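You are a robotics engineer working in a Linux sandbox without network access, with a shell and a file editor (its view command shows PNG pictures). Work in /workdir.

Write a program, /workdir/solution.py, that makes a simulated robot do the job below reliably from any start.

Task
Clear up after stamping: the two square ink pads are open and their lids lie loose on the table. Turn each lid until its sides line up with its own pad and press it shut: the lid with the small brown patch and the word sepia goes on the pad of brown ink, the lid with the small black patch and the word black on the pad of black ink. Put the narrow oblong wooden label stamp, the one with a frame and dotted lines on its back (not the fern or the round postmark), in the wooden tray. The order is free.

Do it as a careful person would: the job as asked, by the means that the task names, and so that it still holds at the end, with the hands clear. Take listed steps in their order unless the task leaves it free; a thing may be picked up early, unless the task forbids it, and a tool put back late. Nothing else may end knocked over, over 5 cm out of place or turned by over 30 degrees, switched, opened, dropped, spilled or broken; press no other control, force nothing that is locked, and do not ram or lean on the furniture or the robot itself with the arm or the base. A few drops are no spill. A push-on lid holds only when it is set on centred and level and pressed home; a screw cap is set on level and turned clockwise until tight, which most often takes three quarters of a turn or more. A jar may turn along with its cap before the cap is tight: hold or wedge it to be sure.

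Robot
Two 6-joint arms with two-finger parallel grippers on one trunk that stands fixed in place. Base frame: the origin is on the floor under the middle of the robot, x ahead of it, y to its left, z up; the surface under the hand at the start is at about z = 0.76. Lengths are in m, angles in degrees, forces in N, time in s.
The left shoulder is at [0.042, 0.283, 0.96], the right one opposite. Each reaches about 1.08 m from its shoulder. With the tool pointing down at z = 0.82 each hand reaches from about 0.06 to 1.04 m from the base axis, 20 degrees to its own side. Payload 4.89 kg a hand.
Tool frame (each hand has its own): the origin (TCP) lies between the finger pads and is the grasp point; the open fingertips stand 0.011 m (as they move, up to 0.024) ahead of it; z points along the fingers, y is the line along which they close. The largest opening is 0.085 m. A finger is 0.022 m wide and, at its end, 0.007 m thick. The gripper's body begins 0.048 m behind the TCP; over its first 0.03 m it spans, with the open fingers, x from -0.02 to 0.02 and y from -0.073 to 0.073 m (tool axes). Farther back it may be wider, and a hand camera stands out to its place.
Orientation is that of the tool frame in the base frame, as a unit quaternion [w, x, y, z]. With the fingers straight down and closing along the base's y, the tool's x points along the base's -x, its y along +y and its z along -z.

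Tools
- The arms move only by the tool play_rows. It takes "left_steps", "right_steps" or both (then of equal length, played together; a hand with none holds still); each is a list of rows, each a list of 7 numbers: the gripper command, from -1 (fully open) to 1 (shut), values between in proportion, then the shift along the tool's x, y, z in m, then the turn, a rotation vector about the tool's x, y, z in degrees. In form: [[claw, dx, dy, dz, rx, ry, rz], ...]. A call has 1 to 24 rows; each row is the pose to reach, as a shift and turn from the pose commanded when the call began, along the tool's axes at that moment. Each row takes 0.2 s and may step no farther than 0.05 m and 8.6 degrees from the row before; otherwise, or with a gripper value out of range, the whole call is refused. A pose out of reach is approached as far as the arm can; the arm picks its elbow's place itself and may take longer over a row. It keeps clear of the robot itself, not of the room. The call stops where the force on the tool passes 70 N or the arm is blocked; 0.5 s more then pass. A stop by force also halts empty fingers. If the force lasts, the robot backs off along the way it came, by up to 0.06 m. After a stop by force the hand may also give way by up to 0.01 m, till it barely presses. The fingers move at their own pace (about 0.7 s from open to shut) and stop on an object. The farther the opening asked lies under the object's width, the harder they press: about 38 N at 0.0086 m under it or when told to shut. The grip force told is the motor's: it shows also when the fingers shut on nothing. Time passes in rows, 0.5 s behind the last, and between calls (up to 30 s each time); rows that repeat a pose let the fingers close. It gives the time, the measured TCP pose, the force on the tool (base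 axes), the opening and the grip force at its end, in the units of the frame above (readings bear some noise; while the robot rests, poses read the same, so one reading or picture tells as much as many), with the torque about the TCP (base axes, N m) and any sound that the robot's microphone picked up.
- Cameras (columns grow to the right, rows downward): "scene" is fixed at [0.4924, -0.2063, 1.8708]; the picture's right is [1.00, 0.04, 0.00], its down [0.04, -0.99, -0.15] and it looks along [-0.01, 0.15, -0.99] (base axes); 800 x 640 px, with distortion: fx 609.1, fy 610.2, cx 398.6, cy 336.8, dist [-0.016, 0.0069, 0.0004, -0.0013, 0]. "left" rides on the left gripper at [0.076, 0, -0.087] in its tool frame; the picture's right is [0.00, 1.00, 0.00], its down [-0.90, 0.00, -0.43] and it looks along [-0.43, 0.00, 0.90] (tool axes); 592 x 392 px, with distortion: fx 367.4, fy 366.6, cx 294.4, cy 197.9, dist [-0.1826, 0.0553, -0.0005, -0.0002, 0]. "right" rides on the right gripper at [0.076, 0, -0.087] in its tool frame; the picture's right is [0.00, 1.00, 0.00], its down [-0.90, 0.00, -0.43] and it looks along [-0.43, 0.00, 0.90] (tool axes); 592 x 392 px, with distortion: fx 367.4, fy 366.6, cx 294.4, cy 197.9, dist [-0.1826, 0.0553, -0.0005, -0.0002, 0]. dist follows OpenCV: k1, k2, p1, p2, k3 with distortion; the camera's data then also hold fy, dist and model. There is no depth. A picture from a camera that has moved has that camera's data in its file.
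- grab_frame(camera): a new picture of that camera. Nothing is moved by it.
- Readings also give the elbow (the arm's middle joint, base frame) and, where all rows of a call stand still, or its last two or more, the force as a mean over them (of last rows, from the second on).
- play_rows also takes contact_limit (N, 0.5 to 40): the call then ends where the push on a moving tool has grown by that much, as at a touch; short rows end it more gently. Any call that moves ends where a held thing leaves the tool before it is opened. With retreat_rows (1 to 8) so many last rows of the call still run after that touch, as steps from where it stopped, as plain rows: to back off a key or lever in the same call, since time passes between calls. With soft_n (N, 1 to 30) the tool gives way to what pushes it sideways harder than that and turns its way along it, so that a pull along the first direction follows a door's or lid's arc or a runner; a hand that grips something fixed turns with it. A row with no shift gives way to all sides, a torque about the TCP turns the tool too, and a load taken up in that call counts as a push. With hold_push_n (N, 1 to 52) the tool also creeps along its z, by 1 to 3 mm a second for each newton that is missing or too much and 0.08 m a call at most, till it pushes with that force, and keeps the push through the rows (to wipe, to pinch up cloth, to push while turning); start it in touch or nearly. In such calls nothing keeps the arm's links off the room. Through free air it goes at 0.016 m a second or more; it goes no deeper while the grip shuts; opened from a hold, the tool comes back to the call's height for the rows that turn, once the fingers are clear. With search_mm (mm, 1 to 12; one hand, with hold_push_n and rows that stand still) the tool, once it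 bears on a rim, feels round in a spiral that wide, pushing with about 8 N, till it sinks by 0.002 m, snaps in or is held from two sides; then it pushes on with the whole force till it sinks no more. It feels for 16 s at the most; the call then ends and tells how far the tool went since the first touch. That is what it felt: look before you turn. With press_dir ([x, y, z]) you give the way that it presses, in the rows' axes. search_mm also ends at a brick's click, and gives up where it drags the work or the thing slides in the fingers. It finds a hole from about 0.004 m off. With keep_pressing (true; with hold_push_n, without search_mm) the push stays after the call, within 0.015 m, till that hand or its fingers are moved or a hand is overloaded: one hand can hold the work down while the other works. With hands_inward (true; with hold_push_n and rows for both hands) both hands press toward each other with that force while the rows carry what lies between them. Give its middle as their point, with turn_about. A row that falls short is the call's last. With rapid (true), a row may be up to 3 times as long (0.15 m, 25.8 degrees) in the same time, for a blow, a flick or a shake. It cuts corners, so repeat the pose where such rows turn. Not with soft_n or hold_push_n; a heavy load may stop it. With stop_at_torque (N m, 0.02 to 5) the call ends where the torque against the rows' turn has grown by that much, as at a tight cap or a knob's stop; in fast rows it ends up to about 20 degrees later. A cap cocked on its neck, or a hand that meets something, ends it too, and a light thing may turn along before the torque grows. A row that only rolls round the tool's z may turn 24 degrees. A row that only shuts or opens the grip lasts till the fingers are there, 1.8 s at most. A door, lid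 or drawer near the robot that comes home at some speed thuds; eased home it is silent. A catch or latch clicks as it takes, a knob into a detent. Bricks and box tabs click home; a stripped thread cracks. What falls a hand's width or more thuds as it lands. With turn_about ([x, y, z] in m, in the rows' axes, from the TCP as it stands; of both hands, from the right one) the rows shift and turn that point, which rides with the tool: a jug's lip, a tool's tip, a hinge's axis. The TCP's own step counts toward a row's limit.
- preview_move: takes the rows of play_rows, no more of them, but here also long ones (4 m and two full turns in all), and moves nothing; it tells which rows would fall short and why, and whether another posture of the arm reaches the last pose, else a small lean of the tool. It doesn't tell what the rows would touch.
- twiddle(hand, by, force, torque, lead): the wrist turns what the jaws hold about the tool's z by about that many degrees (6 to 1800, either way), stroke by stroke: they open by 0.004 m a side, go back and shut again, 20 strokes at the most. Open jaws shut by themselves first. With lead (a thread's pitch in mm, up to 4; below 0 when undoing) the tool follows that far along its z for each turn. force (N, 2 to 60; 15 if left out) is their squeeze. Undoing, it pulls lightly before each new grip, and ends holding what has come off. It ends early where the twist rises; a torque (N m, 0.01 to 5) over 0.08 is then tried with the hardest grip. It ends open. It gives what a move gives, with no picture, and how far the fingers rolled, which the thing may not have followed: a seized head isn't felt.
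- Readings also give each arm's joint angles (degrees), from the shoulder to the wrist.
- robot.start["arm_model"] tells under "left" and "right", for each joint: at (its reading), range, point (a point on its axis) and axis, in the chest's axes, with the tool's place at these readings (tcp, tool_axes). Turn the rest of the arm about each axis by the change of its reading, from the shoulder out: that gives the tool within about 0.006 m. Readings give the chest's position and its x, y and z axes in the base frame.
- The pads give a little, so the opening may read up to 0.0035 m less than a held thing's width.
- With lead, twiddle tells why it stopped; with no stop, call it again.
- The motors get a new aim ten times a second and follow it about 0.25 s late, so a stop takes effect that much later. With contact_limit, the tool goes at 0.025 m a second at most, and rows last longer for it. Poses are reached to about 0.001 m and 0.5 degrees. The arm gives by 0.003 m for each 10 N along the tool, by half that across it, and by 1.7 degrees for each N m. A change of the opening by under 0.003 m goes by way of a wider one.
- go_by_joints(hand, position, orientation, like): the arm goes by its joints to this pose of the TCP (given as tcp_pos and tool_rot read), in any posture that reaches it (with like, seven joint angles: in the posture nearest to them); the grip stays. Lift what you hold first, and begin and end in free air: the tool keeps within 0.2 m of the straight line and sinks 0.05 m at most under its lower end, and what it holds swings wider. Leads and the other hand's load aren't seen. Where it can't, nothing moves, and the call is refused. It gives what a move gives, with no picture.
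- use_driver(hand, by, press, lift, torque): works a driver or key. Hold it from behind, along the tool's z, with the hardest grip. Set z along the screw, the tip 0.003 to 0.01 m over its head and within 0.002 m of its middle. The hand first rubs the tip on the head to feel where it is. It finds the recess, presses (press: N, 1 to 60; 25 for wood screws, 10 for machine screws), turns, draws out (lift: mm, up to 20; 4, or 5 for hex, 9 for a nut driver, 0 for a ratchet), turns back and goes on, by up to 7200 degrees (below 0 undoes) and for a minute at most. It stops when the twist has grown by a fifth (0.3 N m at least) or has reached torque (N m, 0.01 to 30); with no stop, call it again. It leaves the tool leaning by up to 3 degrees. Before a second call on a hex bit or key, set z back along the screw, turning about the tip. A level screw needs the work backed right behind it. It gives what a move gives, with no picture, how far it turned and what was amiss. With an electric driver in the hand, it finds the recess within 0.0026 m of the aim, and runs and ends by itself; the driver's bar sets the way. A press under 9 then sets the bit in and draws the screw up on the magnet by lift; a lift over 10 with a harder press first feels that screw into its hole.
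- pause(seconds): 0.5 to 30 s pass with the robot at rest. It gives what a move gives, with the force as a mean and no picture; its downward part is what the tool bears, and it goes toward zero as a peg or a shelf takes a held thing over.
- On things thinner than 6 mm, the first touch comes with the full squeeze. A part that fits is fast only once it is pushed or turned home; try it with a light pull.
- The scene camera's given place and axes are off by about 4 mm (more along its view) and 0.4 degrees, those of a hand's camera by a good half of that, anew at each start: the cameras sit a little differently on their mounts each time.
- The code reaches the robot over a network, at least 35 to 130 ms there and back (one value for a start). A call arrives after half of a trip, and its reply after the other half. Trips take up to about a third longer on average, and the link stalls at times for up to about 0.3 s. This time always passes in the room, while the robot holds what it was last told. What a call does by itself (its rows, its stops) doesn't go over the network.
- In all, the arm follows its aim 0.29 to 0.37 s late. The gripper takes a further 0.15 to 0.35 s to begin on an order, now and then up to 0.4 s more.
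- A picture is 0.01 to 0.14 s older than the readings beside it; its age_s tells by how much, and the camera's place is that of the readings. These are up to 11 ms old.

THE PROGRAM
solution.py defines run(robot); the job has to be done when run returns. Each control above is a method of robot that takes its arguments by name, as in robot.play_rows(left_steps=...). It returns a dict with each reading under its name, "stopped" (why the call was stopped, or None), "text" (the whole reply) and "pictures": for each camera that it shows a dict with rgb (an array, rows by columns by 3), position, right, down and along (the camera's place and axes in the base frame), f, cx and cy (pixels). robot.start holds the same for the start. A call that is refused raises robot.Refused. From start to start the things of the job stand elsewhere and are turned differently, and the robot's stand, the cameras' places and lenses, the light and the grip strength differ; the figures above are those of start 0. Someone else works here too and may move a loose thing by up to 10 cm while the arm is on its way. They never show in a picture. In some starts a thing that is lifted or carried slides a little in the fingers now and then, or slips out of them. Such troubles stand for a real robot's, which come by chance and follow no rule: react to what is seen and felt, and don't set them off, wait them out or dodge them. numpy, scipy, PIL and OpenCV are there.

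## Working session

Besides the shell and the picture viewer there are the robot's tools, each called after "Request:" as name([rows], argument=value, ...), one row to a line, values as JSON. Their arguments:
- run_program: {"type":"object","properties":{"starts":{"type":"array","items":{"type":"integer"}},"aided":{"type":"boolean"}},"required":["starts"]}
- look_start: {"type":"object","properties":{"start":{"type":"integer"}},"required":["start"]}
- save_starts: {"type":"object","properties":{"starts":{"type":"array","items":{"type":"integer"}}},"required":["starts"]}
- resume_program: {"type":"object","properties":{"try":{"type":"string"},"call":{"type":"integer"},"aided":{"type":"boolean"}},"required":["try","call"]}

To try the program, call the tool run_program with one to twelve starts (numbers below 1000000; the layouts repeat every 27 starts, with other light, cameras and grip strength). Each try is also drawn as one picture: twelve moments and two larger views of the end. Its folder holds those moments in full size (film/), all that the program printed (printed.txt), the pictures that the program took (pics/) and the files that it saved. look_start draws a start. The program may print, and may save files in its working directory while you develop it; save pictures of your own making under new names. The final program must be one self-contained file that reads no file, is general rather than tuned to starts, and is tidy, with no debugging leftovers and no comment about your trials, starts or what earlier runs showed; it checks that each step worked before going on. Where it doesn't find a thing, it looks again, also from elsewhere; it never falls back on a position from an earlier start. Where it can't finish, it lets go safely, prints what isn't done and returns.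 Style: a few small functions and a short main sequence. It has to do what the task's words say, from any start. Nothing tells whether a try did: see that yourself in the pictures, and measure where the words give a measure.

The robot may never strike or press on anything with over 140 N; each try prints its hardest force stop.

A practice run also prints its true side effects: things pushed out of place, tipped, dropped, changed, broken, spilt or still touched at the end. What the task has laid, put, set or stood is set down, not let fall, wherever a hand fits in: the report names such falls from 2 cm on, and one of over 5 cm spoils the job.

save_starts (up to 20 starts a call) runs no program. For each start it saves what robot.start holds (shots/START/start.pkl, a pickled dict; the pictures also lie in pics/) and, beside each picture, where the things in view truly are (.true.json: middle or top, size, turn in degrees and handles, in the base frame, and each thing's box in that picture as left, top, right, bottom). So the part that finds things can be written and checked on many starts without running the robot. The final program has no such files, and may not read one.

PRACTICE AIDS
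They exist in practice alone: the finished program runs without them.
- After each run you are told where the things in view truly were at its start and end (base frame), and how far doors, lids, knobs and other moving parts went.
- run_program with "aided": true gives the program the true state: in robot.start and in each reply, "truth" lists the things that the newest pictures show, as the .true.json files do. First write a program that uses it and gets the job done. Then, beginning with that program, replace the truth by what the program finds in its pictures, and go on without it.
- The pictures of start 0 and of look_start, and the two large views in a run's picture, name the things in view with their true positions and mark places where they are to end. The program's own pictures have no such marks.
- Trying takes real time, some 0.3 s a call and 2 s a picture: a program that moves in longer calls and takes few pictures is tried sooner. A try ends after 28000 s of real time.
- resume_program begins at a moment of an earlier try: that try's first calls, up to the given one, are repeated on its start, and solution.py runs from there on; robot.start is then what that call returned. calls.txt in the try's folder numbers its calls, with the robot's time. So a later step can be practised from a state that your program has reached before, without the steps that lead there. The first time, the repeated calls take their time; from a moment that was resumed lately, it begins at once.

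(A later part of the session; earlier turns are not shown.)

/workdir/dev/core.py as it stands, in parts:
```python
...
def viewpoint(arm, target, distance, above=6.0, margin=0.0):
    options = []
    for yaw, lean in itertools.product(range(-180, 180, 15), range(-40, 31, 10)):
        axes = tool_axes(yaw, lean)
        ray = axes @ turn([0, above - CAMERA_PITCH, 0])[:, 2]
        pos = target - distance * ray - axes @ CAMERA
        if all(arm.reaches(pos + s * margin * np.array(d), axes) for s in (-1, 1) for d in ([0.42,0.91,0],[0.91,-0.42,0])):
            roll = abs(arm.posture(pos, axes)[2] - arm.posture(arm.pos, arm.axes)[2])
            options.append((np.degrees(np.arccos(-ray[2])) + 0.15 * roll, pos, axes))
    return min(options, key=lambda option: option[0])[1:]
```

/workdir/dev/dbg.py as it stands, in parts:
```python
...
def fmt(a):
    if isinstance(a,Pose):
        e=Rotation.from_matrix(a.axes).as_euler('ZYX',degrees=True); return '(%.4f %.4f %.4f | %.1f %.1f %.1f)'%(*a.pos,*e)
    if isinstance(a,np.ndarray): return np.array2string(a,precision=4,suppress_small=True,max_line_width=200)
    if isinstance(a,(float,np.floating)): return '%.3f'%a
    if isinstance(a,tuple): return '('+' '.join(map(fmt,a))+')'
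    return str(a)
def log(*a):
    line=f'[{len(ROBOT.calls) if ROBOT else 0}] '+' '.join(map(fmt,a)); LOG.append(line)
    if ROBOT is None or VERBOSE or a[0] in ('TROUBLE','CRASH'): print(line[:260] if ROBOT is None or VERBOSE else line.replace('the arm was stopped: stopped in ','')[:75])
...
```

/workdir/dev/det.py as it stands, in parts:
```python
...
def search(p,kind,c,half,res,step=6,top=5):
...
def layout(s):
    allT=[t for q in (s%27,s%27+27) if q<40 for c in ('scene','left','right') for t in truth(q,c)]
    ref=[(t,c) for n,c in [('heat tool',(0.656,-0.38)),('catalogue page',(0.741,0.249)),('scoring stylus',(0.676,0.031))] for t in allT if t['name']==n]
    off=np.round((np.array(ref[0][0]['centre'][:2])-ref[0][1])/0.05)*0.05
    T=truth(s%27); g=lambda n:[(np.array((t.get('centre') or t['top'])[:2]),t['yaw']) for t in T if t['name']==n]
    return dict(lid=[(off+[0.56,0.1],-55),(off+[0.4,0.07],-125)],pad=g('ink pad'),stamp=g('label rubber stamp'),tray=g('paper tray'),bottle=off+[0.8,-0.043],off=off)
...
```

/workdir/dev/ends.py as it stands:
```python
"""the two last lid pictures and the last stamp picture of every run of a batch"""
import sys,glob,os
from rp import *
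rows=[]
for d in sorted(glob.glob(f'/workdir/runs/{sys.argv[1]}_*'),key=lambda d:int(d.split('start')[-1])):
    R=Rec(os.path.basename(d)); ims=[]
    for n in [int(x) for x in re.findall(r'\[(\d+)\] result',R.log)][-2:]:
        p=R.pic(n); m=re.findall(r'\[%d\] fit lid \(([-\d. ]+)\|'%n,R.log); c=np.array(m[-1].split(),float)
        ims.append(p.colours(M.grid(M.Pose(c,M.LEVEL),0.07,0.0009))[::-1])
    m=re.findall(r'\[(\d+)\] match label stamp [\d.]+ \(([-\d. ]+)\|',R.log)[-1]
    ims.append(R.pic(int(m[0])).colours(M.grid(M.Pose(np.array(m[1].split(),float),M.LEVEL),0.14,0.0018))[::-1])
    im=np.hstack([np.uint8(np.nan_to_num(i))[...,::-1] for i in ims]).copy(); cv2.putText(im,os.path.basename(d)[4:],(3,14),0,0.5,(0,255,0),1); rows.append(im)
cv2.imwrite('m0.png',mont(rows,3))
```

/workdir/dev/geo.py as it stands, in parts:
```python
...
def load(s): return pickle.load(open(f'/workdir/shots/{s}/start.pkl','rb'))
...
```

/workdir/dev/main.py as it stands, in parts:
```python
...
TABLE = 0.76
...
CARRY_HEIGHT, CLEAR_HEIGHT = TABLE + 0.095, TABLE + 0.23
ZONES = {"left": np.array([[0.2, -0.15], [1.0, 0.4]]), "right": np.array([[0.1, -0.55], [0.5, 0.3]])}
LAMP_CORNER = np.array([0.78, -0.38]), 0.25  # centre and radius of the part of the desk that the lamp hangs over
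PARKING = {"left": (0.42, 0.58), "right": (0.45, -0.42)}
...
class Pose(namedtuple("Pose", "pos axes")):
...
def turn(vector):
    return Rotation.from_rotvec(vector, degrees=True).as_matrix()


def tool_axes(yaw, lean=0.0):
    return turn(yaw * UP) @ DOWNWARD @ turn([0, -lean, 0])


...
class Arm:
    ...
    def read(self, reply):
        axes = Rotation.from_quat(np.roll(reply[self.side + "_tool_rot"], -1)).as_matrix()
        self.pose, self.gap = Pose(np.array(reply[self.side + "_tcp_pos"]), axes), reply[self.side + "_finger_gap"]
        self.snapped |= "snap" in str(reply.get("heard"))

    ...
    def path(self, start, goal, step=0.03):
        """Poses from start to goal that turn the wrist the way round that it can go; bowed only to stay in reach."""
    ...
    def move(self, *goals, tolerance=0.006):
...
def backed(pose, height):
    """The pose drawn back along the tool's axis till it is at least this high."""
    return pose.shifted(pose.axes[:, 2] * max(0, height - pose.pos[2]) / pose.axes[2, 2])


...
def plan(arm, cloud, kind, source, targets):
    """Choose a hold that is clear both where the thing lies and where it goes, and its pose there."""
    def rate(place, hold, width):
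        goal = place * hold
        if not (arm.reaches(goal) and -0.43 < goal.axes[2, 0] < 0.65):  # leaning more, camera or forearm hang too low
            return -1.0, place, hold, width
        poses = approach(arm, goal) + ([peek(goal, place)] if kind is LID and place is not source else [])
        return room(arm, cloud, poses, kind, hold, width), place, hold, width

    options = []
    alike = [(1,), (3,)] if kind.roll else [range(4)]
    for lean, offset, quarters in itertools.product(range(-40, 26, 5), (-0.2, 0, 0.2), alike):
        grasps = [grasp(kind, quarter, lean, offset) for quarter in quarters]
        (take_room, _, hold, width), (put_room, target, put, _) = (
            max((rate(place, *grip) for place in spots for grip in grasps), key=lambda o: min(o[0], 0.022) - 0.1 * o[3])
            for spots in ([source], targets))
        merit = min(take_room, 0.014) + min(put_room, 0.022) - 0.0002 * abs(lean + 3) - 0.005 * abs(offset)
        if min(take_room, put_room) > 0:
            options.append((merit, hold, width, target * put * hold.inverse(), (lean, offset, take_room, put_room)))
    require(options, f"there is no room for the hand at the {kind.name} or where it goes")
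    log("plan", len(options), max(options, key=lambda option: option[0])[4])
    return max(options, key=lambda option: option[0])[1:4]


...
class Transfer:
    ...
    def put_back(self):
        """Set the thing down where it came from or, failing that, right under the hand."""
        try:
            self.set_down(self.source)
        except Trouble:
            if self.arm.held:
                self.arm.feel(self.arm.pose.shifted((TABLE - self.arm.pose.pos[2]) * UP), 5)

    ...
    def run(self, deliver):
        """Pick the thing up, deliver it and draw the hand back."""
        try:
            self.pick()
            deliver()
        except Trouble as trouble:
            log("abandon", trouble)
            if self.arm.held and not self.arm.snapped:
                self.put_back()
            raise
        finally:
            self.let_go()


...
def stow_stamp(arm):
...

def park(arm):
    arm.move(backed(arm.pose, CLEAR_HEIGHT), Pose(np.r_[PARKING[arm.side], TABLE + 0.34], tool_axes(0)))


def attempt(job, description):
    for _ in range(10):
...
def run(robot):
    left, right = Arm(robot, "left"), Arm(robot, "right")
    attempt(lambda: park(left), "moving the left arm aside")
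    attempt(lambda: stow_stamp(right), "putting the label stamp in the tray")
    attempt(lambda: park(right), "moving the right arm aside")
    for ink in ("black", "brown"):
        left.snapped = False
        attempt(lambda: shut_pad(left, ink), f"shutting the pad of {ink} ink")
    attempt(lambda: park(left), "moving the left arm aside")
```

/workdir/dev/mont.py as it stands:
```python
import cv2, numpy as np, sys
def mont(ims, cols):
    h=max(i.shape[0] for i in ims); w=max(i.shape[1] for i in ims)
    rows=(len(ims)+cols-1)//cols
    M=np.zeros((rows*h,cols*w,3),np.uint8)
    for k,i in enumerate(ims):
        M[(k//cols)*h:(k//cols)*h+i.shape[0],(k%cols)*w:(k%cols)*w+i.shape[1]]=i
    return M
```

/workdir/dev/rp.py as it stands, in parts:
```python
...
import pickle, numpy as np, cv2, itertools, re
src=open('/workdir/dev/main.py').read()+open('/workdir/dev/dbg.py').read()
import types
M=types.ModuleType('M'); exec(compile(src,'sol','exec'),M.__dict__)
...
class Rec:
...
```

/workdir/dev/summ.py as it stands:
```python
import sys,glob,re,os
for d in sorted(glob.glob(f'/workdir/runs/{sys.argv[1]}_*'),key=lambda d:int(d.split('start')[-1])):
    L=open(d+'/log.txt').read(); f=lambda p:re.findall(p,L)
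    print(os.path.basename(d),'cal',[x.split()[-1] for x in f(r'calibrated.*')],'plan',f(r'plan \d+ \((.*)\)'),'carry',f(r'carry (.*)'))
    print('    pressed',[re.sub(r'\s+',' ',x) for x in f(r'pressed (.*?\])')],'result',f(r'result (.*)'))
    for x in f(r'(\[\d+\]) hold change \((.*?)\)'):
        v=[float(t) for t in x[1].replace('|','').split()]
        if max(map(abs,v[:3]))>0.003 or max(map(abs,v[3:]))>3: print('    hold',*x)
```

```bash
cd /workdir/dev; cat > t26.py <<'E'
from rp import *
from det import layout
import glob,os
R=Rec('021_start130'); a=M.Arm(R,'right'); print(M.fmt(a.pose),layout(130)['off'])
for n in range(1,8):
    name,k,r=R.calls[n-1]
    if name!='play_rows' or 'right_steps' not in k: print(n,name); continue
    p0=a.pose
    for row in k['right_steps']: print('    ',M.fmt(p0*M.Pose(np.array(row[1:4]),M.turn(row[4:]))))
    a.read(r); print(n,M.fmt(a.pose),r['right_ft_force'],r['text'][:300])
print(R.log[:600])
print('start poses relative to the desk')
for d in sorted(glob.glob('/workdir/runs/0[12]*_*'),key=lambda d:int(d.split('start')[-1])%27):
    if not os.path.exists(d+'/rec.pkl'): continue
    s=int(d.split('start')[-1]); st=pickle.load(open(d+'/rec.pkl','rb'))[0]; off=layout(s)['off']; p=np.array(st['right_tcp_pos'])
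    if p[0]-off[0]>0.57: print(s%27,s,p,(p[:2]-off).round(3),st['right_tool_rot'],st['left_tcp_pos'])
E
python t26.py; python ends.py 021
```

```text
(0.6635 -0.2421 0.9956 | 180.0 0.0 180.0) [-0.05  0.05]
1 play_rows
2 play_rows
3 grab_frame
     (0.6402 -0.2603 0.9999 | 176.5 -1.5 180.0)
     (0.6169 -0.2784 1.0043 | 173.1 -3.1 -180.0)
     (0.5936 -0.2966 1.0086 | 169.6 -4.6 180.0)
     (0.5703 -0.3147 1.0130 | 166.2 -6.2 180.0)
     (0.5470 -0.3329 1.0173 | 162.7 -7.7 180.0)
     (0.5237 -0.3510 1.0216 | 159.2 -9.2 180.0)
     (0.5004 -0.3692 1.0260 | 155.8 -10.8 180.0)
     (0.4771 -0.3873 1.0303 | 152.3 -12.3 180.0)
     (0.4538 -0.4055 1.0347 | 148.8 -13.8 -180.0)
     (0.4305 -0.4237 1.0390 | 145.4 -15.4 180.0)
     (0.4072 -0.4418 1.0434 | 141.9 -16.9 -180.0)
     (0.3839 -0.4600 1.0477 | 138.5 -18.5 180.0)
     (0.3606 -0.4781 1.0520 | 135.0 -20.0 180.0)
     (0.3606 -0.4781 1.0520 | 135.0 -20.0 180.0)
4 (0.5788 -0.3052 1.0117 | 167.8 -5.3 -179.3) [-0.3, 0.9, -0.8] time_s: 8.2
left_tcp_pos: [0.4204, 0.5807, 1.0997]
left_tool_rot: [0.0, 0.0, 1.0, 0.0]
left_ft_force: [-0.5, -0.4, -0.1]
left_ft_torque: [0.03, -0.02, -0.02]
left_finger_gap: 0.0855
left_grasp_force: 0.2
left_joint angles: [-43.9, -16.4, 0.0, 110.2, 93.8, 90.0, -43.9]
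left_elbow: [-0.0201, 0.3304, 1
5 grab_frame
     (0.5570 -0.3225 1.0157 | 164.5 -6.8 -179.4)
     (0.5352 -0.3398 1.0198 | 161.2 -8.3 -179.4)
     (0.5133 -0.3571 1.0238 | 157.9 -9.7 -179.5)
     (0.4915 -0.3744 1.0278 | 154.7 -11.2 -179.6)
     (0.4697 -0.3917 1.0319 | 151.4 -12.7 -179.7)
     (0.4479 -0.4090 1.0359 | 148.1 -14.1 -179.7)
     (0.4261 -0.4262 1.0399 | 144.8 -15.6 -179.8)
     (0.4043 -0.4435 1.0440 | 141.6 -17.1 -179.9)
     (0.3824 -0.4608 1.0480 | 138.3 -18.5 -179.9)
     (0.3606 -0.4781 1.0520 | 135.0 -20.0 180.0)
     (0.3606 -0.4781 1.0520 | 135.0 -20.0 180.0)
6 (0.3603 -0.4779 1.0497 | 135.0 -20.3 179.5) [-0.2, -0.3, 0.3] time_s: 12.5
left_tcp_pos: [0.4203, 0.5808, 1.0998]
left_tool_rot: [0.0, 0.0, 1.0, 0.0]
left_ft_force: [0.2, -0.3, 0.0]
left_ft_torque: [0.0, 0.0, -0.02]
left_finger_gap: 0.0855
left_grasp_force: 0.0
left_joint angles: [-43.9, -16.4, 0.0, 110.2, 93.8, 90.0, -43.9]
left_elbow: [-0.0201, 0.3304, 1.370
7 grab_frame
[4] reply stopped in row 6 (right hand): the force on the tool passed its limit  None
[4] TROUBLE the arm was stopped: stopped in row 6 (right hand): the force on the tool passed its limit at 70 N (the readings are from after the stop); the commanded pose is now the measured one
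[7] match tray 0.588 (0.3412 -0.4550 0.7820 | 177.0 0.0 0.0)
[10] match label stamp 0.699 (0.4019 -0.0816 0.7850 | 99.0 0.0 0.0)
[30] plan 42 (-5 0 0.047 0.038)
[34] confirm 0.728 (0.4036 -0.0757 0.7850 | 99.0 0.0 0.0)
[37] gripped 0.034 [ 0.0008 -0.0005  0.0004]
[37] carry 0.855 2
[40] miss inf (0.3411 -0.4588 0.8550 
start poses relative to the desk
0 0 [ 0.592 -0.264  1.026] [ 0.592 -0.264] [0.0, 0.0, 1.0, 0.0] [0.5908, 0.213, 1.0285]
0 0 [ 0.592 -0.264  1.026] [ 0.592 -0.264] [0.0, 0.0, 1.0, 0.0] [0.5908, 0.213, 1.0285]
0 81 [ 0.581 -0.235  1.029] [ 0.581 -0.235] [0.0, 0.0, 1.0, 0.0] [0.6815, 0.1988, 0.9767]
0 81 [ 0.581 -0.235  1.029] [ 0.581 -0.235] [0.0, 0.0, 1.0, 0.0] [0.6815, 0.1988, 0.9767]
0 81 [ 0.581 -0.235  1.029] [ 0.581 -0.235] [0.0, 0.0, 1.0, 0.0] [0.6815, 0.1988, 0.9767]
1 1 [ 0.706 -0.29   1.025] [ 0.706 -0.29 ] [0.0, 0.0, 1.0, 0.0] [0.6506, 0.2891, 1.0621]
2 56 [ 0.531 -0.268  0.964] [ 0.581 -0.318] [0.0, 0.0, 1.0, 0.0] [0.5685, 0.2581, 0.9635]
2 110 [ 0.541 -0.247  1.064] [ 0.591 -0.298] [0.0, 0.0, 1.0, 0.0] [0.6221, 0.2931, 1.0654]
4 85 [ 0.527 -0.273  1.026] [ 0.577 -0.323] [0.0, 0.0, 1.0, 0.0] [0.6009, 0.3039, 1.0125]
4 4 [ 0.536 -0.305  1.041] [ 0.586 -0.355] [0.0, 0.0, 1.0, 0.0] [0.6194, 0.2947, 0.9847]
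5 59 [ 0.585 -0.319  1.012] [ 0.635 -0.318] [0.0, 0.0, 1.0, 0.0] [0.5222, 0.2038, 1.0595]
5 5 [ 0.62  -0.265  0.995] [ 0.67  -0.265] [0.0, 0.0, 1.0, 0.0] [0.5198, 0.21, 0.9905]
6 60 [ 0.635 -0.204  1.043] [ 0.635 -0.204] [0.0, 0.0, 1.0, 0.0] [0.6718, 0.3955, 0.9748]
6 60 [ 0.635 -0.204  1.043] [ 0.635 -0.204] [0.0, 0.0, 1.0, 0.0] [0.6718, 0.3955, 0.9748]
7 7 [ 0.594 -0.197  1.005] [ 0.594 -0.297] [0.0, 0.0, 1.0, 0.0] [0.6924, 0.4087, 1.0428]
8 8 [ 0.578 -0.269  1.062] [ 0.578 -0.319] [0.0, 0.0, 1.0, 0.0] [0.6375, 0.3068, 1.0075]
10 64 [ 0.53  -0.181  1.04 ] [ 0.58  -0.281] [0.0, 0.0, 1.0, 0.0] [0.5645, 0.3866, 0.9833]
10 118 [ 0.53  -0.181  0.988] [ 0.58  -0.281] [0.0, 0.0, 1.0, 0.0] [0.6481, 0.4128, 0.968]
11 92 [ 0.535 -0.257  0.965] [ 0.585 -0.257] [0.0, 0.0, 1.0, 0.0] [0.6259, 0.3217, 1.0033]
11 119 [ 0.597 -0.274  1.027] [ 0.647 -0.274] [0.0, 0.0, 1.0, 0.0] [0.7242, 0.3009, 0.9858]
12 12 [ 0.639 -0.326  0.991] [ 0.639 -0.326] [0.0, 0.0, 1.0, 0.0] [0.5506, 0.1041, 1.0571]
12 120 [ 0.609 -0.32   1.068] [ 0.609 -0.32 ] [0.0, 0.0, 1.0, 0.0] [0.6052, 0.141, 1.0661]
13 67 [ 0.611 -0.23   1.007] [ 0.611 -0.23 ] [0.0, 0.0, 1.0, 0.0] [0.6728, 0.2642, 0.9647]
13 40 [ 0.593 -0.176  1.06 ] [ 0.593 -0.176] [0.0, 0.0, 1.0, 0.0] [0.529, 0.2865, 1.01]
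13 94 [ 0.614 -0.197  1.044] [ 0.614 -0.196] [0.0, 0.0, 1.0, 0.0] [0.5297, 0.3016, 0.9617]
14 41 [ 0.604 -0.17   1.016] [ 0.654 -0.27 ] [0.0, 0.0, 1.0, 0.0] [0.7263, 0.341, 0.9889]
15 42 [ 0.666 -0.207  1.04 ] [ 0.666 -0.257] [0.0, 0.0, 1.0, 0.0] [0.6129, 0.3271, 1.0426]
16 97 [ 0.654 -0.171  1.003] [ 0.654 -0.271] [0.0, 0.0, 1.0, 0.0] [0.6239, 0.3429, 0.9903]
16 97 [ 0.654 -0.171  1.003] [ 0.654 -0.271] [0.0, 0.0, 1.0, 0.0] [0.6239, 0.3429, 0.9903]
16 97 [ 0.654 -0.171  1.003] [ 0.654 -0.271] [0.0, 0.0, 1.0, 0.0] [0.6239, 0.3429, 0.9903]
17 125 [ 0.594 -0.143  1.026] [ 0.644 -0.293] [0.0, 0.0, 1.0, 0.0] [0.6139, 0.3329, 1.0572]
17 44 [ 0.555 -0.075  1.058] [ 0.605 -0.226] [0.0, 0.0, 1.0, 0.001] [0.6269, 0.504, 0.9922]
18 99 [ 0.536 -0.163  1.064] [ 0.586 -0.163] [0.0, 0.0, 1.0, 0.0] [0.5972, 0.289, 0.9767]
18 126 [ 0.557 -0.266  0.994] [ 0.608 -0.266] [0.0, 0.0, 1.0, 0.0] [0.5637, 0.2257, 1.0606]
18 18 [ 0.658 -0.29   1.054] [ 0.708 -0.29 ] [0.0, 0.0, 1.0, 0.0] [0.5649, 0.2357, 1.0484]
18 45 [ 0.61  -0.205  1.004] [ 0.66  -0.205] [0.0, 0.0, 1.0, 0.0] [0.6392, 0.3418, 1.0057]
18 99 [ 0.536 -0.163  1.064] [ 0.586 -0.163] [0.0, 0.0, 1.0, 0.0] [0.5972, 0.289, 0.9767]
18 99 [ 0.536 -0.163  1.064] [ 0.586 -0.163] [0.0, 0.0, 1.0, 0.0] [0.5972, 0.289, 0.9767]
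19 73 [ 0.564 -0.21   1.029] [ 0.614 -0.26 ] [0.0, 0.0, 1.0, 0.0] [0.7023, 0.3979, 0.9755]
19 19 [ 0.53  -0.183  1.025] [ 0.58  -0.233] [0.0, 0.0, 1.0, 0.0] [0.6207, 0.4263, 0.976]
19 127 [ 0.646 -0.153  0.995] [ 0.696 -0.203] [0.0, 0.0, 1.0, 0.0] [0.6243, 0.4122, 0.9908]
20 47 [ 0.607 -0.188  1.067] [ 0.657 -0.238] [0.0, 0.0, 1.0, 0.0] [0.5492, 0.3319, 1.0142]
20 74 [ 0.645 -0.229  1.003] [ 0.695 -0.279] [0.0, 0.0, 1.0, 0.0] [0.5295, 0.2781, 1.0412]
22 130 [ 0.663 -0.242  0.996] [ 0.714 -0.292] [0.0, 0.0, 1.0, 0.0] [0.6523, 0.2725, 0.9955]
22 76 [ 0.577 -0.294  1.   ] [ 0.626 -0.344] [0.0, 0.0, 1.0, 0.0] [0.5644, 0.2344, 1.0487]
22 22 [ 0.531 -0.179  0.98 ] [ 0.581 -0.229] [0.0, 0.0, 1.0, 0.0] [0.6676, 0.3273, 0.9831]
22 76 [ 0.577 -0.294  1.   ] [ 0.626 -0.344] [0.0, 0.0, 1.0, 0.0] [0.5644, 0.2344, 1.0487]
22 22 [ 0.531 -0.179  0.98 ] [ 0.581 -0.229] [0.0, 0.0, 1.0, 0.0] [0.6676, 0.3273, 0.9831]
23 131 [ 0.629 -0.301  1.059] [ 0.629 -0.351] [0.0, 0.0, 1.0, 0.0] [0.5575, 0.3155, 0.9839]
23 77 [ 0.578 -0.232  1.032] [ 0.578 -0.282] [0.0, 0.0, 1.0, 0.0] [0.5567, 0.3033, 1.022]
23 77 [ 0.578 -0.232  1.032] [ 0.578 -0.282] [0.0, 0.0, 1.0, 0.0] [0.5567, 0.3033, 1.022]
24 105 [ 0.533 -0.175  0.98 ] [ 0.583 -0.225] [0.0, 0.0, 1.0, 0.0] [0.6074, 0.4236, 1.0521]
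24 132 [ 0.584 -0.162  1.063] [ 0.634 -0.212] [0.0, 0.0, 1.0, 0.0] [0.6653, 0.4251, 1.0096]
24 24 [ 0.595 -0.178  0.975] [ 0.645 -0.228] [0.0, 0.0, 1.0, 0.0] [0.5787, 0.4245, 1.047]
24 24 [ 0.595 -0.178  0.975] [ 0.645 -0.228] [0.0, 0.0, 1.0, 0.0] [0.5787, 0.4245, 1.047]
26 107 [ 0.649 -0.162  0.973] [ 0.649 -0.262] [0.0, 0.0, 1.0, 0.0] [0.6398, 0.3603, 1.0594]
```

View /workdir/dev/m0.png

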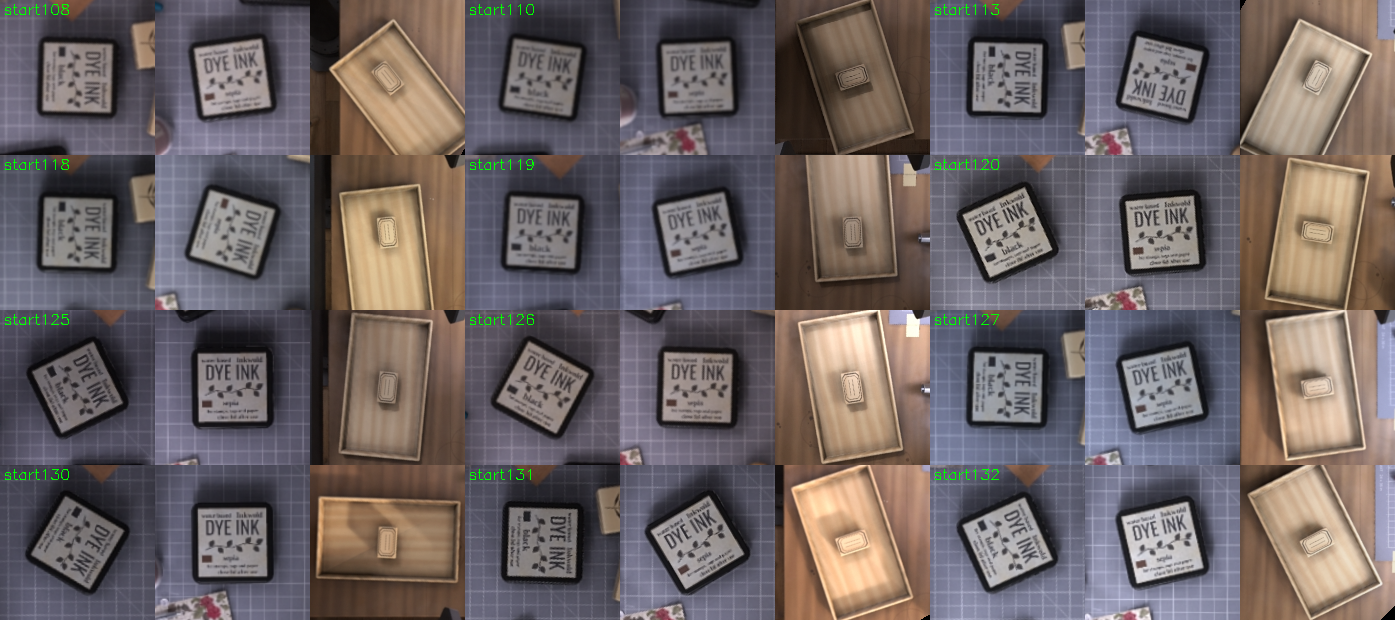

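```bash
cd /workdir/dev; python - <<'E'
s=open('main.py').read()
def rep(a,b):
    global s
    assert s.count(a)==1,(s.count(a),a); s=s.replace(a,b)
rep('''def park(arm):
    arm.move(backed(arm.pose, CLEAR_HEIGHT), Pose(np.r_[PARKING[arm.side], TABLE + 0.34], tool_axes(0)))
''','''def park(arm):
    """Draw the hand straight back, which clears the lamp, and only then aside."""
    above, parked = backed(arm.pose, CLEAR_HEIGHT), Pose(np.r_[PARKING[arm.side], TABLE + 0.34], tool_axes(0))
    arm.move(above, Pose(np.r_[parked.pos[0], above.pos[1:]], parked.axes), parked)
''')
rep('''    attempt(lambda: park(left), "moving the left arm aside")
    attempt(lambda: stow_stamp(right)''','''    for arm in (left, right):
        attempt(lambda: park(arm), f"moving the {arm.side} arm aside")
    attempt(lambda: stow_stamp(right)''')
rep("np.array([0.78, -0.38]), 0.25","np.array([0.8, -0.36]), 0.27")
open('main.py','w').write(s)
E
python summ.py 021 | cut -c1-260; grep -hE "miss " ../runs/021_*/log.txt | grep -v "miss inf" | cut -c1-60 | sort -k3 -r | head -8; for d in ../runs/021_*; do echo -n "$(basename $d) "; grep -E "match tray" $d/log.txt | head -4 | awk '{printf "%s %s  ", $1, $4}'; echo; done
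```

```text
021_start108 cal ['0.120'] plan ['-5 0 0.026 0.026', '-5 0 0.011 0.027', '-5 0 0.013 0.026', '10 0 0.054 0.012', '-10 -0.200 0.123 0.027'] carry ['0.855 2', '0.855 2', '0.855 2', '0.855 3']
    pressed ['True [ 0.0002 -0.0002 0.0009]', 'True [ 0.0001 -0.0001 0.0011]'] result ['(-0.0006 0.0002 0.0072 | 0.0 0.0 0.0)', '(0.0000 -0.0009 0.0076 | 89.8 0.0 0.0)']
021_start110 cal ['0.106'] plan ['-5 0 0.012 0.028', '-5 0 0.058 0.029', '-15 -0.200 0.117 0.013'] carry ['0.855 2', '0.855 2', '0.855 3']
    pressed ['True [0.0006 0. 0.001 ]', 'True [0.002 0.0007 0.0005]'] result ['(0.0001 -0.0002 0.0085 | -0.3 0.0 0.0)', '(0.0024 0.0007 0.0088 | 90.0 0.0 0.0)']
021_start113 cal ['0.113'] plan ['-5 0 0.030 0.023', '0 0 0.081 0.016', '10 -0.200 0.012 0.020'] carry ['0.855 2', '0.855 2', '0.855 3']
    pressed ['True [-0.0002 0.0006 0.0011]', 'True [ 0.0004 -0.0008 0.0008]'] result ['(-0.0007 0.0004 0.0058 | -0.1 0.0 0.0)', '(-0.0001 -0.0007 0.0059 | -179.9 0.0 0.0)']
    hold [103] -0.0005 0.0002 -0.0058 | -0.1 -0.7 -0.3
021_start118 cal ['0.122'] plan ['-10 0 0.011 0.030', '0 0 0.057 0.015', '10 -0.200 0.121 0.022'] carry ['0.855 2', '0.855 2', '0.855 3']
    pressed ['True [ 0.0008 -0.001 0.0013]', 'True [ 0.0001 -0.0003 0.0012]'] result ['(0.0001 -0.0010 0.0081 | -0.3 0.0 0.0)', '(-0.0003 -0.0004 0.0075 | -90.2 0.0 0.0)']
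021_start119 cal ['0.089'] plan ['-5 0 0.012 0.022', '-5 0 0.011 0.022', '-5 0 0.057 0.023', '-5 -0.200 0.101 0.024'] carry ['0.855 2', '0.855 2', '0.855 2', '0.855 3']
    pressed ['True [ 0.0008 -0.0002 0.0008]', 'True [ 0.0004 -0.0006 0.0006]'] result ['(-0.0008 -0.0008 0.0070 | 0.1 0.0 0.0)', '(0.0003 -0.0005 0.0075 | 90.1 0.0 0.0)']
    hold [204] -0.0016 0.0002 -0.0011 | 0.0 -3.8 -0.0
021_start120 cal ['0.087'] plan ['-10 -0.200 0.011 0.031', '-5 0 0.059 0.034', '-20 -0.200 0.130 0.017'] carry ['0.855 2', '0.855 2', '0.855 3']
    pressed ['True [ 0.0006 -0.0002 0.0011]', 'True [0.0003 0.001 0.001 ]'] result ['(0.0000 -0.0008 0.0039 | 90.2 0.0 0.0)', '(0.0002 0.0014 0.0040 | 90.2 0.0 0.0)']
021_start125 cal ['0.095'] plan ['-5 0 0.092 0.026', '-5 0 0.083 0.071', '-5 0 0.059 0.026', '-5 0 0.031 0.031', '-5 0 0.109 0.026'] carry ['0.855 2', '0.855 2', '0.855 2', '0.855 3']
    pressed ['True [ 0.0018 -0.0005 0.0003]', 'True [0.0004 0.0005 0.0004]'] result ['(0.0013 -0.0019 0.0043 | 0.3 0.0 0.0)', '(0.0002 0.0000 0.0038 | 89.7 0.0 0.0)']
    hold [223] 0.0013 -0.0000 -0.0110 | -0.5 -9.1 0.2
021_start126 cal ['0.139'] plan ['-5 0 0.023 0.024', '-5 0 0.061 0.032', '-20 0 0.101 0.028'] carry ['0.855 2', '0.855 2', '0.855 3']
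    pressed ['True [0.0005 0.0002 0.0013]', 'True [-0.0003 -0.0002 0.0012]'] result ['(-0.0000 -0.0005 0.0061 | -0.3 0.0 0.0)', '(-0.0008 -0.0002 0.0061 | 89.8 0.0 0.0)']
    hold [169] -0.0006 -0.0002 -0.0033 | 0.0 -4.6 0.2
021_start127 cal ['0.134'] plan ['-5 0 0.012 0.032', '0 0 0.057 0.017', '-10 0 0.067 0.023'] carry ['0.855 2', '0.855 2', '0.855 3']
    pressed ['True [-0.0001 -0.0002 0.0011]', 'True [0.0014 0.0013 0.0008]'] result ['(-0.0003 0.0004 0.0053 | -90.1 0.0 0.0)', '(0.0013 0.0008 0.0060 | 90.0 0.0 0.0)']
    hold [164] -0.0017 0.0002 -0.0042 | -0.1 -3.9 0.0
021_start130 cal ['0.112'] plan ['-5 0 0.047 0.038', '-5 0 0.012 0.027', '-30 -0.200 0.013 0.023'] carry ['0.855 2', '0.855 2', '0.855 3']
    pressed ['True [0.0002 0. 0.0006]', 'True [ 0.001 -0.0001 0.0003]'] result ['(0.0000 -0.0003 0.0044 | -90.0 0.0 0.0)', '(0.0002 0.0003 0.0048 | 89.8 0.0 0.0)']
    hold [166] -0.0007 0.0004 -0.0014 | 0.0 -4.3 -0.1
021_start131 cal ['0.098'] plan ['-5 0 0.064 0.029', '-5 0 0.015 0.074', '10 0 0.052 0.011', '-20 -0.200 0.131 0.011'] carry ['0.855 2', '0.855 2', '0.855 3']
    pressed ['True [0.0007 0.0003 0.0073]', 'True [ 0.0005 -0.0003 0.0005]'] result ['(0.0002 0.0005 0.0039 | -0.1 0.0 0.0)', '(0.0003 -0.0004 0.0036 | 89.6 0.0 0.0)']
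    hold [197] -0.0018 0.0000 -0.0049 | 0.0 -10.7 -0.0
021_start132 cal ['0.103'] plan ['-5 0 0.011 0.028', '-5 0 0.058 0.025', '-5 0 0.029 0.025', '-25 -0.200 0.013 0.021', '-30 -0.200 0.055 0.023', '-30 -0.200 0.052 0.023'] carry ['0.855 2', '0.855 2', '0.855 2', '0.855 3', '0.855 3', '0.855 3']
    pressed ['True [-0.0008 0. 0.0008]', 'True [ 0.0005 -0.0001 0.0001]'] result ['(-0.0013 0.0005 0.0051 | -0.4 0.0 0.0)', '(0.0010 -0.0003 0.0050 | 90.2 0.0 0.0)']
    hold [269] -0.0008 0.0000 -0.0024 | -0.1 -5.4 0.1
    hold [271] -0.0005 0.0002 -0.0036 | 0.1 -7.6 -0.2
[60] miss 0.040 (0.4278 -0.1462 0.8675 | -87.0 -5.0 179.5) (
[39] miss 0.040 (0.2480 0.0198 0.8684 | -63.2 -5.2 179.8) (0
[184] miss 0.039 (0.3277 0.0886 0.8938 | 55.4 -25.5 179.3) (
[105] miss 0.037 (0.8508 0.1706 0.8937 | -155.5 -5.1 179.8) 
[138] miss 0.037 (0.8326 0.2639 0.8450 | -154.4 -5.0 -179.9)
[170] miss 0.008 (0.8945 0.0938 0.8247 | 162.8 9.6 179.9) (0
[212] miss 0.008 (0.8407 0.0235 0.8249 | -78.4 -9.0 180.0) (
[166] miss 0.007 (0.9150 0.1179 0.8257 | 178.7 10.0 179.7) (
021_start108 [5] 0.506  [31] 0.564  [65] 0.547  [99] 0.543  
021_start110 [5] 0.546  [50] 0.555  
021_start113 [5] 0.555  [43] 0.564  
021_start118 [5] 0.565  [46] 0.580  
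021_start119 [5] 0.599  [44] 0.589  [86] 0.580  
021_start120 [5] 0.593  [42] 0.572  
021_start125 [5] 0.547  [34] 0.503  [74] 0.484  
021_start126 [5] 0.578  [51] 0.519  
021_start127 [5] 0.513  [42] 0.515  
021_start130 [7] 0.588  [49] 0.574  
021_start131 [5] 0.580  [35] 0.597  [79] 0.545  
021_start132 [5] 0.481  [45] 0.450  
```

```bash
cd /workdir/dev; cat > strip.py <<'E'
import re,ast
s=open('/workdir/dev/main.py').read()
s=re.sub(r'(?m)^ *log\(.*\n','',s)
def rep(a,b):
    global s
    assert s.count(a)==1,(s.count(a),a); s=s.replace(a,b)
rep(", (lean, offset, take_room, put_room)))","))")
rep("key=lambda option: option[0])[1:4]","key=lambda option: option[0])[1:]")
rep("        except Trouble as trouble:\n            if self.arm.held and not","        except Trouble:\n            if self.arm.held and not")
ast.parse(s); assert not re.search(r'(?<![.\w])log\(',s)
open('/workdir/dev/final.py','w').write(s)
E
python strip.py; wc -l final.py; python -m pyflakes final.py 2>&1 | head; sed -n 1,145p final.py
```

```text
786 final.py
python3.13: No module named pyflakes
"""Put the label stamp in the tray and press each lid onto its own ink pad."""
import itertools
from collections import namedtuple

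import cv2
import numpy as np
from scipy.ndimage import gaussian_filter1d
from scipy.optimize import least_squares
from scipy.spatial.transform import Rotation

TABLE = 0.76
ORIGIN, UP, LEVEL = np.zeros(3), np.array([0.0, 0.0, 1.0]), np.eye(3)
DOWNWARD = np.diag([-1.0, 1.0, -1.0])
CAMERA, WRIST = np.array([0.0758, 0.0, -0.0873]), np.array([0.0, 0.0, -0.242])
OPEN, PLAY, SQUEEZE, HOVER = 0.085, 0.022, 0.014, 0.04
FINGERTIPS = (0.034, 0.05, 0.074, 0.085), (0.0235, 0.0212, 0.0152, 0.011)  # opening, reach past the TCP
CARRY_HEIGHT, CLEAR_HEIGHT = TABLE + 0.095, TABLE + 0.23
ZONES = {"left": np.array([[0.2, -0.15], [1.0, 0.4]]), "right": np.array([[0.1, -0.55], [0.5, 0.3]])}
LAMP_CORNER = np.array([0.8, -0.36]), 0.27  # centre and radius of the part of the desk that the lamp hangs over
PARKING = {"left": (0.42, 0.58), "right": (0.45, -0.42)}
HAND = np.array([[(-0.02, -0.075, -0.105), (0.02, 0.075, -0.025)],   # knuckles
                 [(-0.04, -0.04, -0.3), (0.04, 0.04, -0.07)],        # body
                 [(0.04, -0.018, -0.13), (0.105, 0.018, -0.07)],     # camera
                 [(-0.072, -0.025, -0.135), (-0.03, 0.025, -0.085)],  # plug
                 [(-0.06, -0.06, -0.3), (0.06, 0.06, -0.18)]])       # wrist


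class Trouble(Exception):
    """A step did not work."""


def require(condition, complaint):
    if not condition:
        raise Trouble(complaint)


# Geometry

class Pose(namedtuple("Pose", "pos axes")):
    def outer(self, points):
        return self.pos + np.asarray(points) @ self.axes.T

    def inner(self, points):
        return (np.asarray(points) - self.pos) @ self.axes

    def __mul__(self, other):
        return Pose(self.outer(other.pos), self.axes @ other.axes)

    def inverse(self):
        return Pose(self.inner(ORIGIN), self.axes.T)

    def shifted(self, shift):
        return Pose(self.pos + shift, self.axes)

    def nudged(self, change):
        return self * Pose(change[:3] / 1000, turn(change[3:]))


def turn(vector):
    return Rotation.from_rotvec(vector, degrees=True).as_matrix()


def tool_axes(yaw, lean=0.0):
    return turn(yaw * UP) @ DOWNWARD @ turn([0, -lean, 0])


def heading(vector):
    return np.degrees(np.arctan2(vector[1], vector[0]))


def distance(a, b):
    return np.linalg.norm(a[..., :2] - b[..., :2], axis=-1)


def grid(pose, reach, cell):
    xs, ys = (np.arange(-n, n + 1) * cell for n in (np.broadcast_to(reach, 2) / cell).astype(int))
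    return pose.outer(np.dstack(np.meshgrid(xs, ys, 0)))


# Pictures

class Picture:
    def __init__(self, data, camera=None):
        self.data, self.rgb = data, data["rgb"].astype(np.float32)
        axes = np.column_stack([data["right"], data["down"], data["along"]])
        self.camera = Pose(np.array(data["position"] if camera is None else camera), axes)

    def pixels(self, points):
        rays = self.camera.inner(points)
        flat = np.clip(rays[..., :2] / np.maximum(rays[..., 2:], 1e-3), -1.5, 1.5)
        k1, k2, p1, p2, k3 = self.data["dist"]
        r2 = (flat ** 2).sum(-1, keepdims=True)
        flat = flat * (1 + r2 * (k1 + r2 * (k2 + r2 * k3)) + 2 * flat @ [[p2], [p1]]) + r2 * [p2, p1]
        return flat * [self.data["f"], self.data["fy"]] + [self.data["cx"], self.data["cy"]]

    def colours(self, points, blur=0.1):
        """Colours at a sheet of points in the base frame, NaN where it is out of view."""
        return cv2.remap(cv2.GaussianBlur(self.rgb, (0, 0), blur), np.float32(self.pixels(points)), None,
                         cv2.INTER_LINEAR, borderValue=(np.nan,) * 3)

    def pixel_size(self, point):
        return np.linalg.norm(point - self.camera.pos) / self.data["f"]


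def within(x, y, half_x, half_y):
    return (abs(x) < half_x) & (abs(y) < half_y)


def lid_shade(x, y):
    return np.select([within(x + 12.6, y - 22, 3, 4.5), within(x - 13.5, y, 6.5, 24), within(x + 1, y, 5, 25),
                      within(x, y, 31, 31), within(x, y, 37, 37)], [0.2, 0.5, 0.62, 0.8, 0.1], 0.5)


def pad_shade(x, y):
    return np.select([within(x, y, 29, 29), within(x, y, 37, 37)], [0.28, 0.1], 0.55)


def stamp_shade(x, y):
    outer, inner = (np.max([abs(x) * 0.6 - a, abs(y) - a, (abs(x) * 0.6 + abs(y) - b) * 0.7], axis=0)
                    for a, b in ((14.6, 25.2), (12.1, 20.2)))
    lines = (abs(outer) < 0.6) | (abs(inner) < 0.3) | within(x, abs(y) - 3.15, 14.3, 0.3)
    return np.select([lines, within(x, y, 27.5, 16.7)], [0.34, 0.8], 0.36)


def tray_shade(x, y):
    return np.select([within(x, y, 110, 57), within(x, y, 124, 69), within(x, y, 130, 75)], [0.7, 0.45, 0.8], 0.4)


# A thing's pose is that of the middle of its top. face: half the side of the light square on it.
# roll: how far a tumbled stamp is tipped toward its own y, so that it settles on its next face.
Kind = namedtuple("Kind", "name size shade period least_match face roll", defaults=(None, 0))
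LID = Kind("lid", np.array([0.074, 0.074, 0.0115]), lid_shade, 360, 0.6, 0.0308)
PAD = Kind("pad", np.array([0.076, 0.076, 0.0145]), pad_shade, 90, 0.5, 0.029)
STAMP = Kind("label stamp", np.array([0.056, 0.034, 0.025]), stamp_shade, 180, 0.36)
TRAY = Kind("tray", np.array([0.26, 0.15, 0.022]), tray_shade, 180, 0.38)
LEANING = Kind(STAMP.name, np.array([0.045, 0.034, 0.035]), lambda x, y: stamp_shade(x / 0.8, y), 180, 0.3)
UPTURNED = STAMP._replace(roll=65)
ON_SIDE = STAMP._replace(size=STAMP.size[[0, 2, 1]], roll=50)
ON_END = STAMP._replace(size=STAMP.size[[1, 2, 0]], roll=50)
SHUT_LID_OVER_PAD, TRAY_FLOOR = 0.0045, 0.004
SLIDE, SLIDE_AND_RISE, FREE = [0, 1, 5], [0, 1, 2, 5], [0, 1, 2, 3, 4, 5]
SIDES = np.repeat([[1, 0, 0], [0, 1, 0], [-1, 0, 0], [0, -1, 0]], 24, axis=0)


def contrast(image, spread):
```

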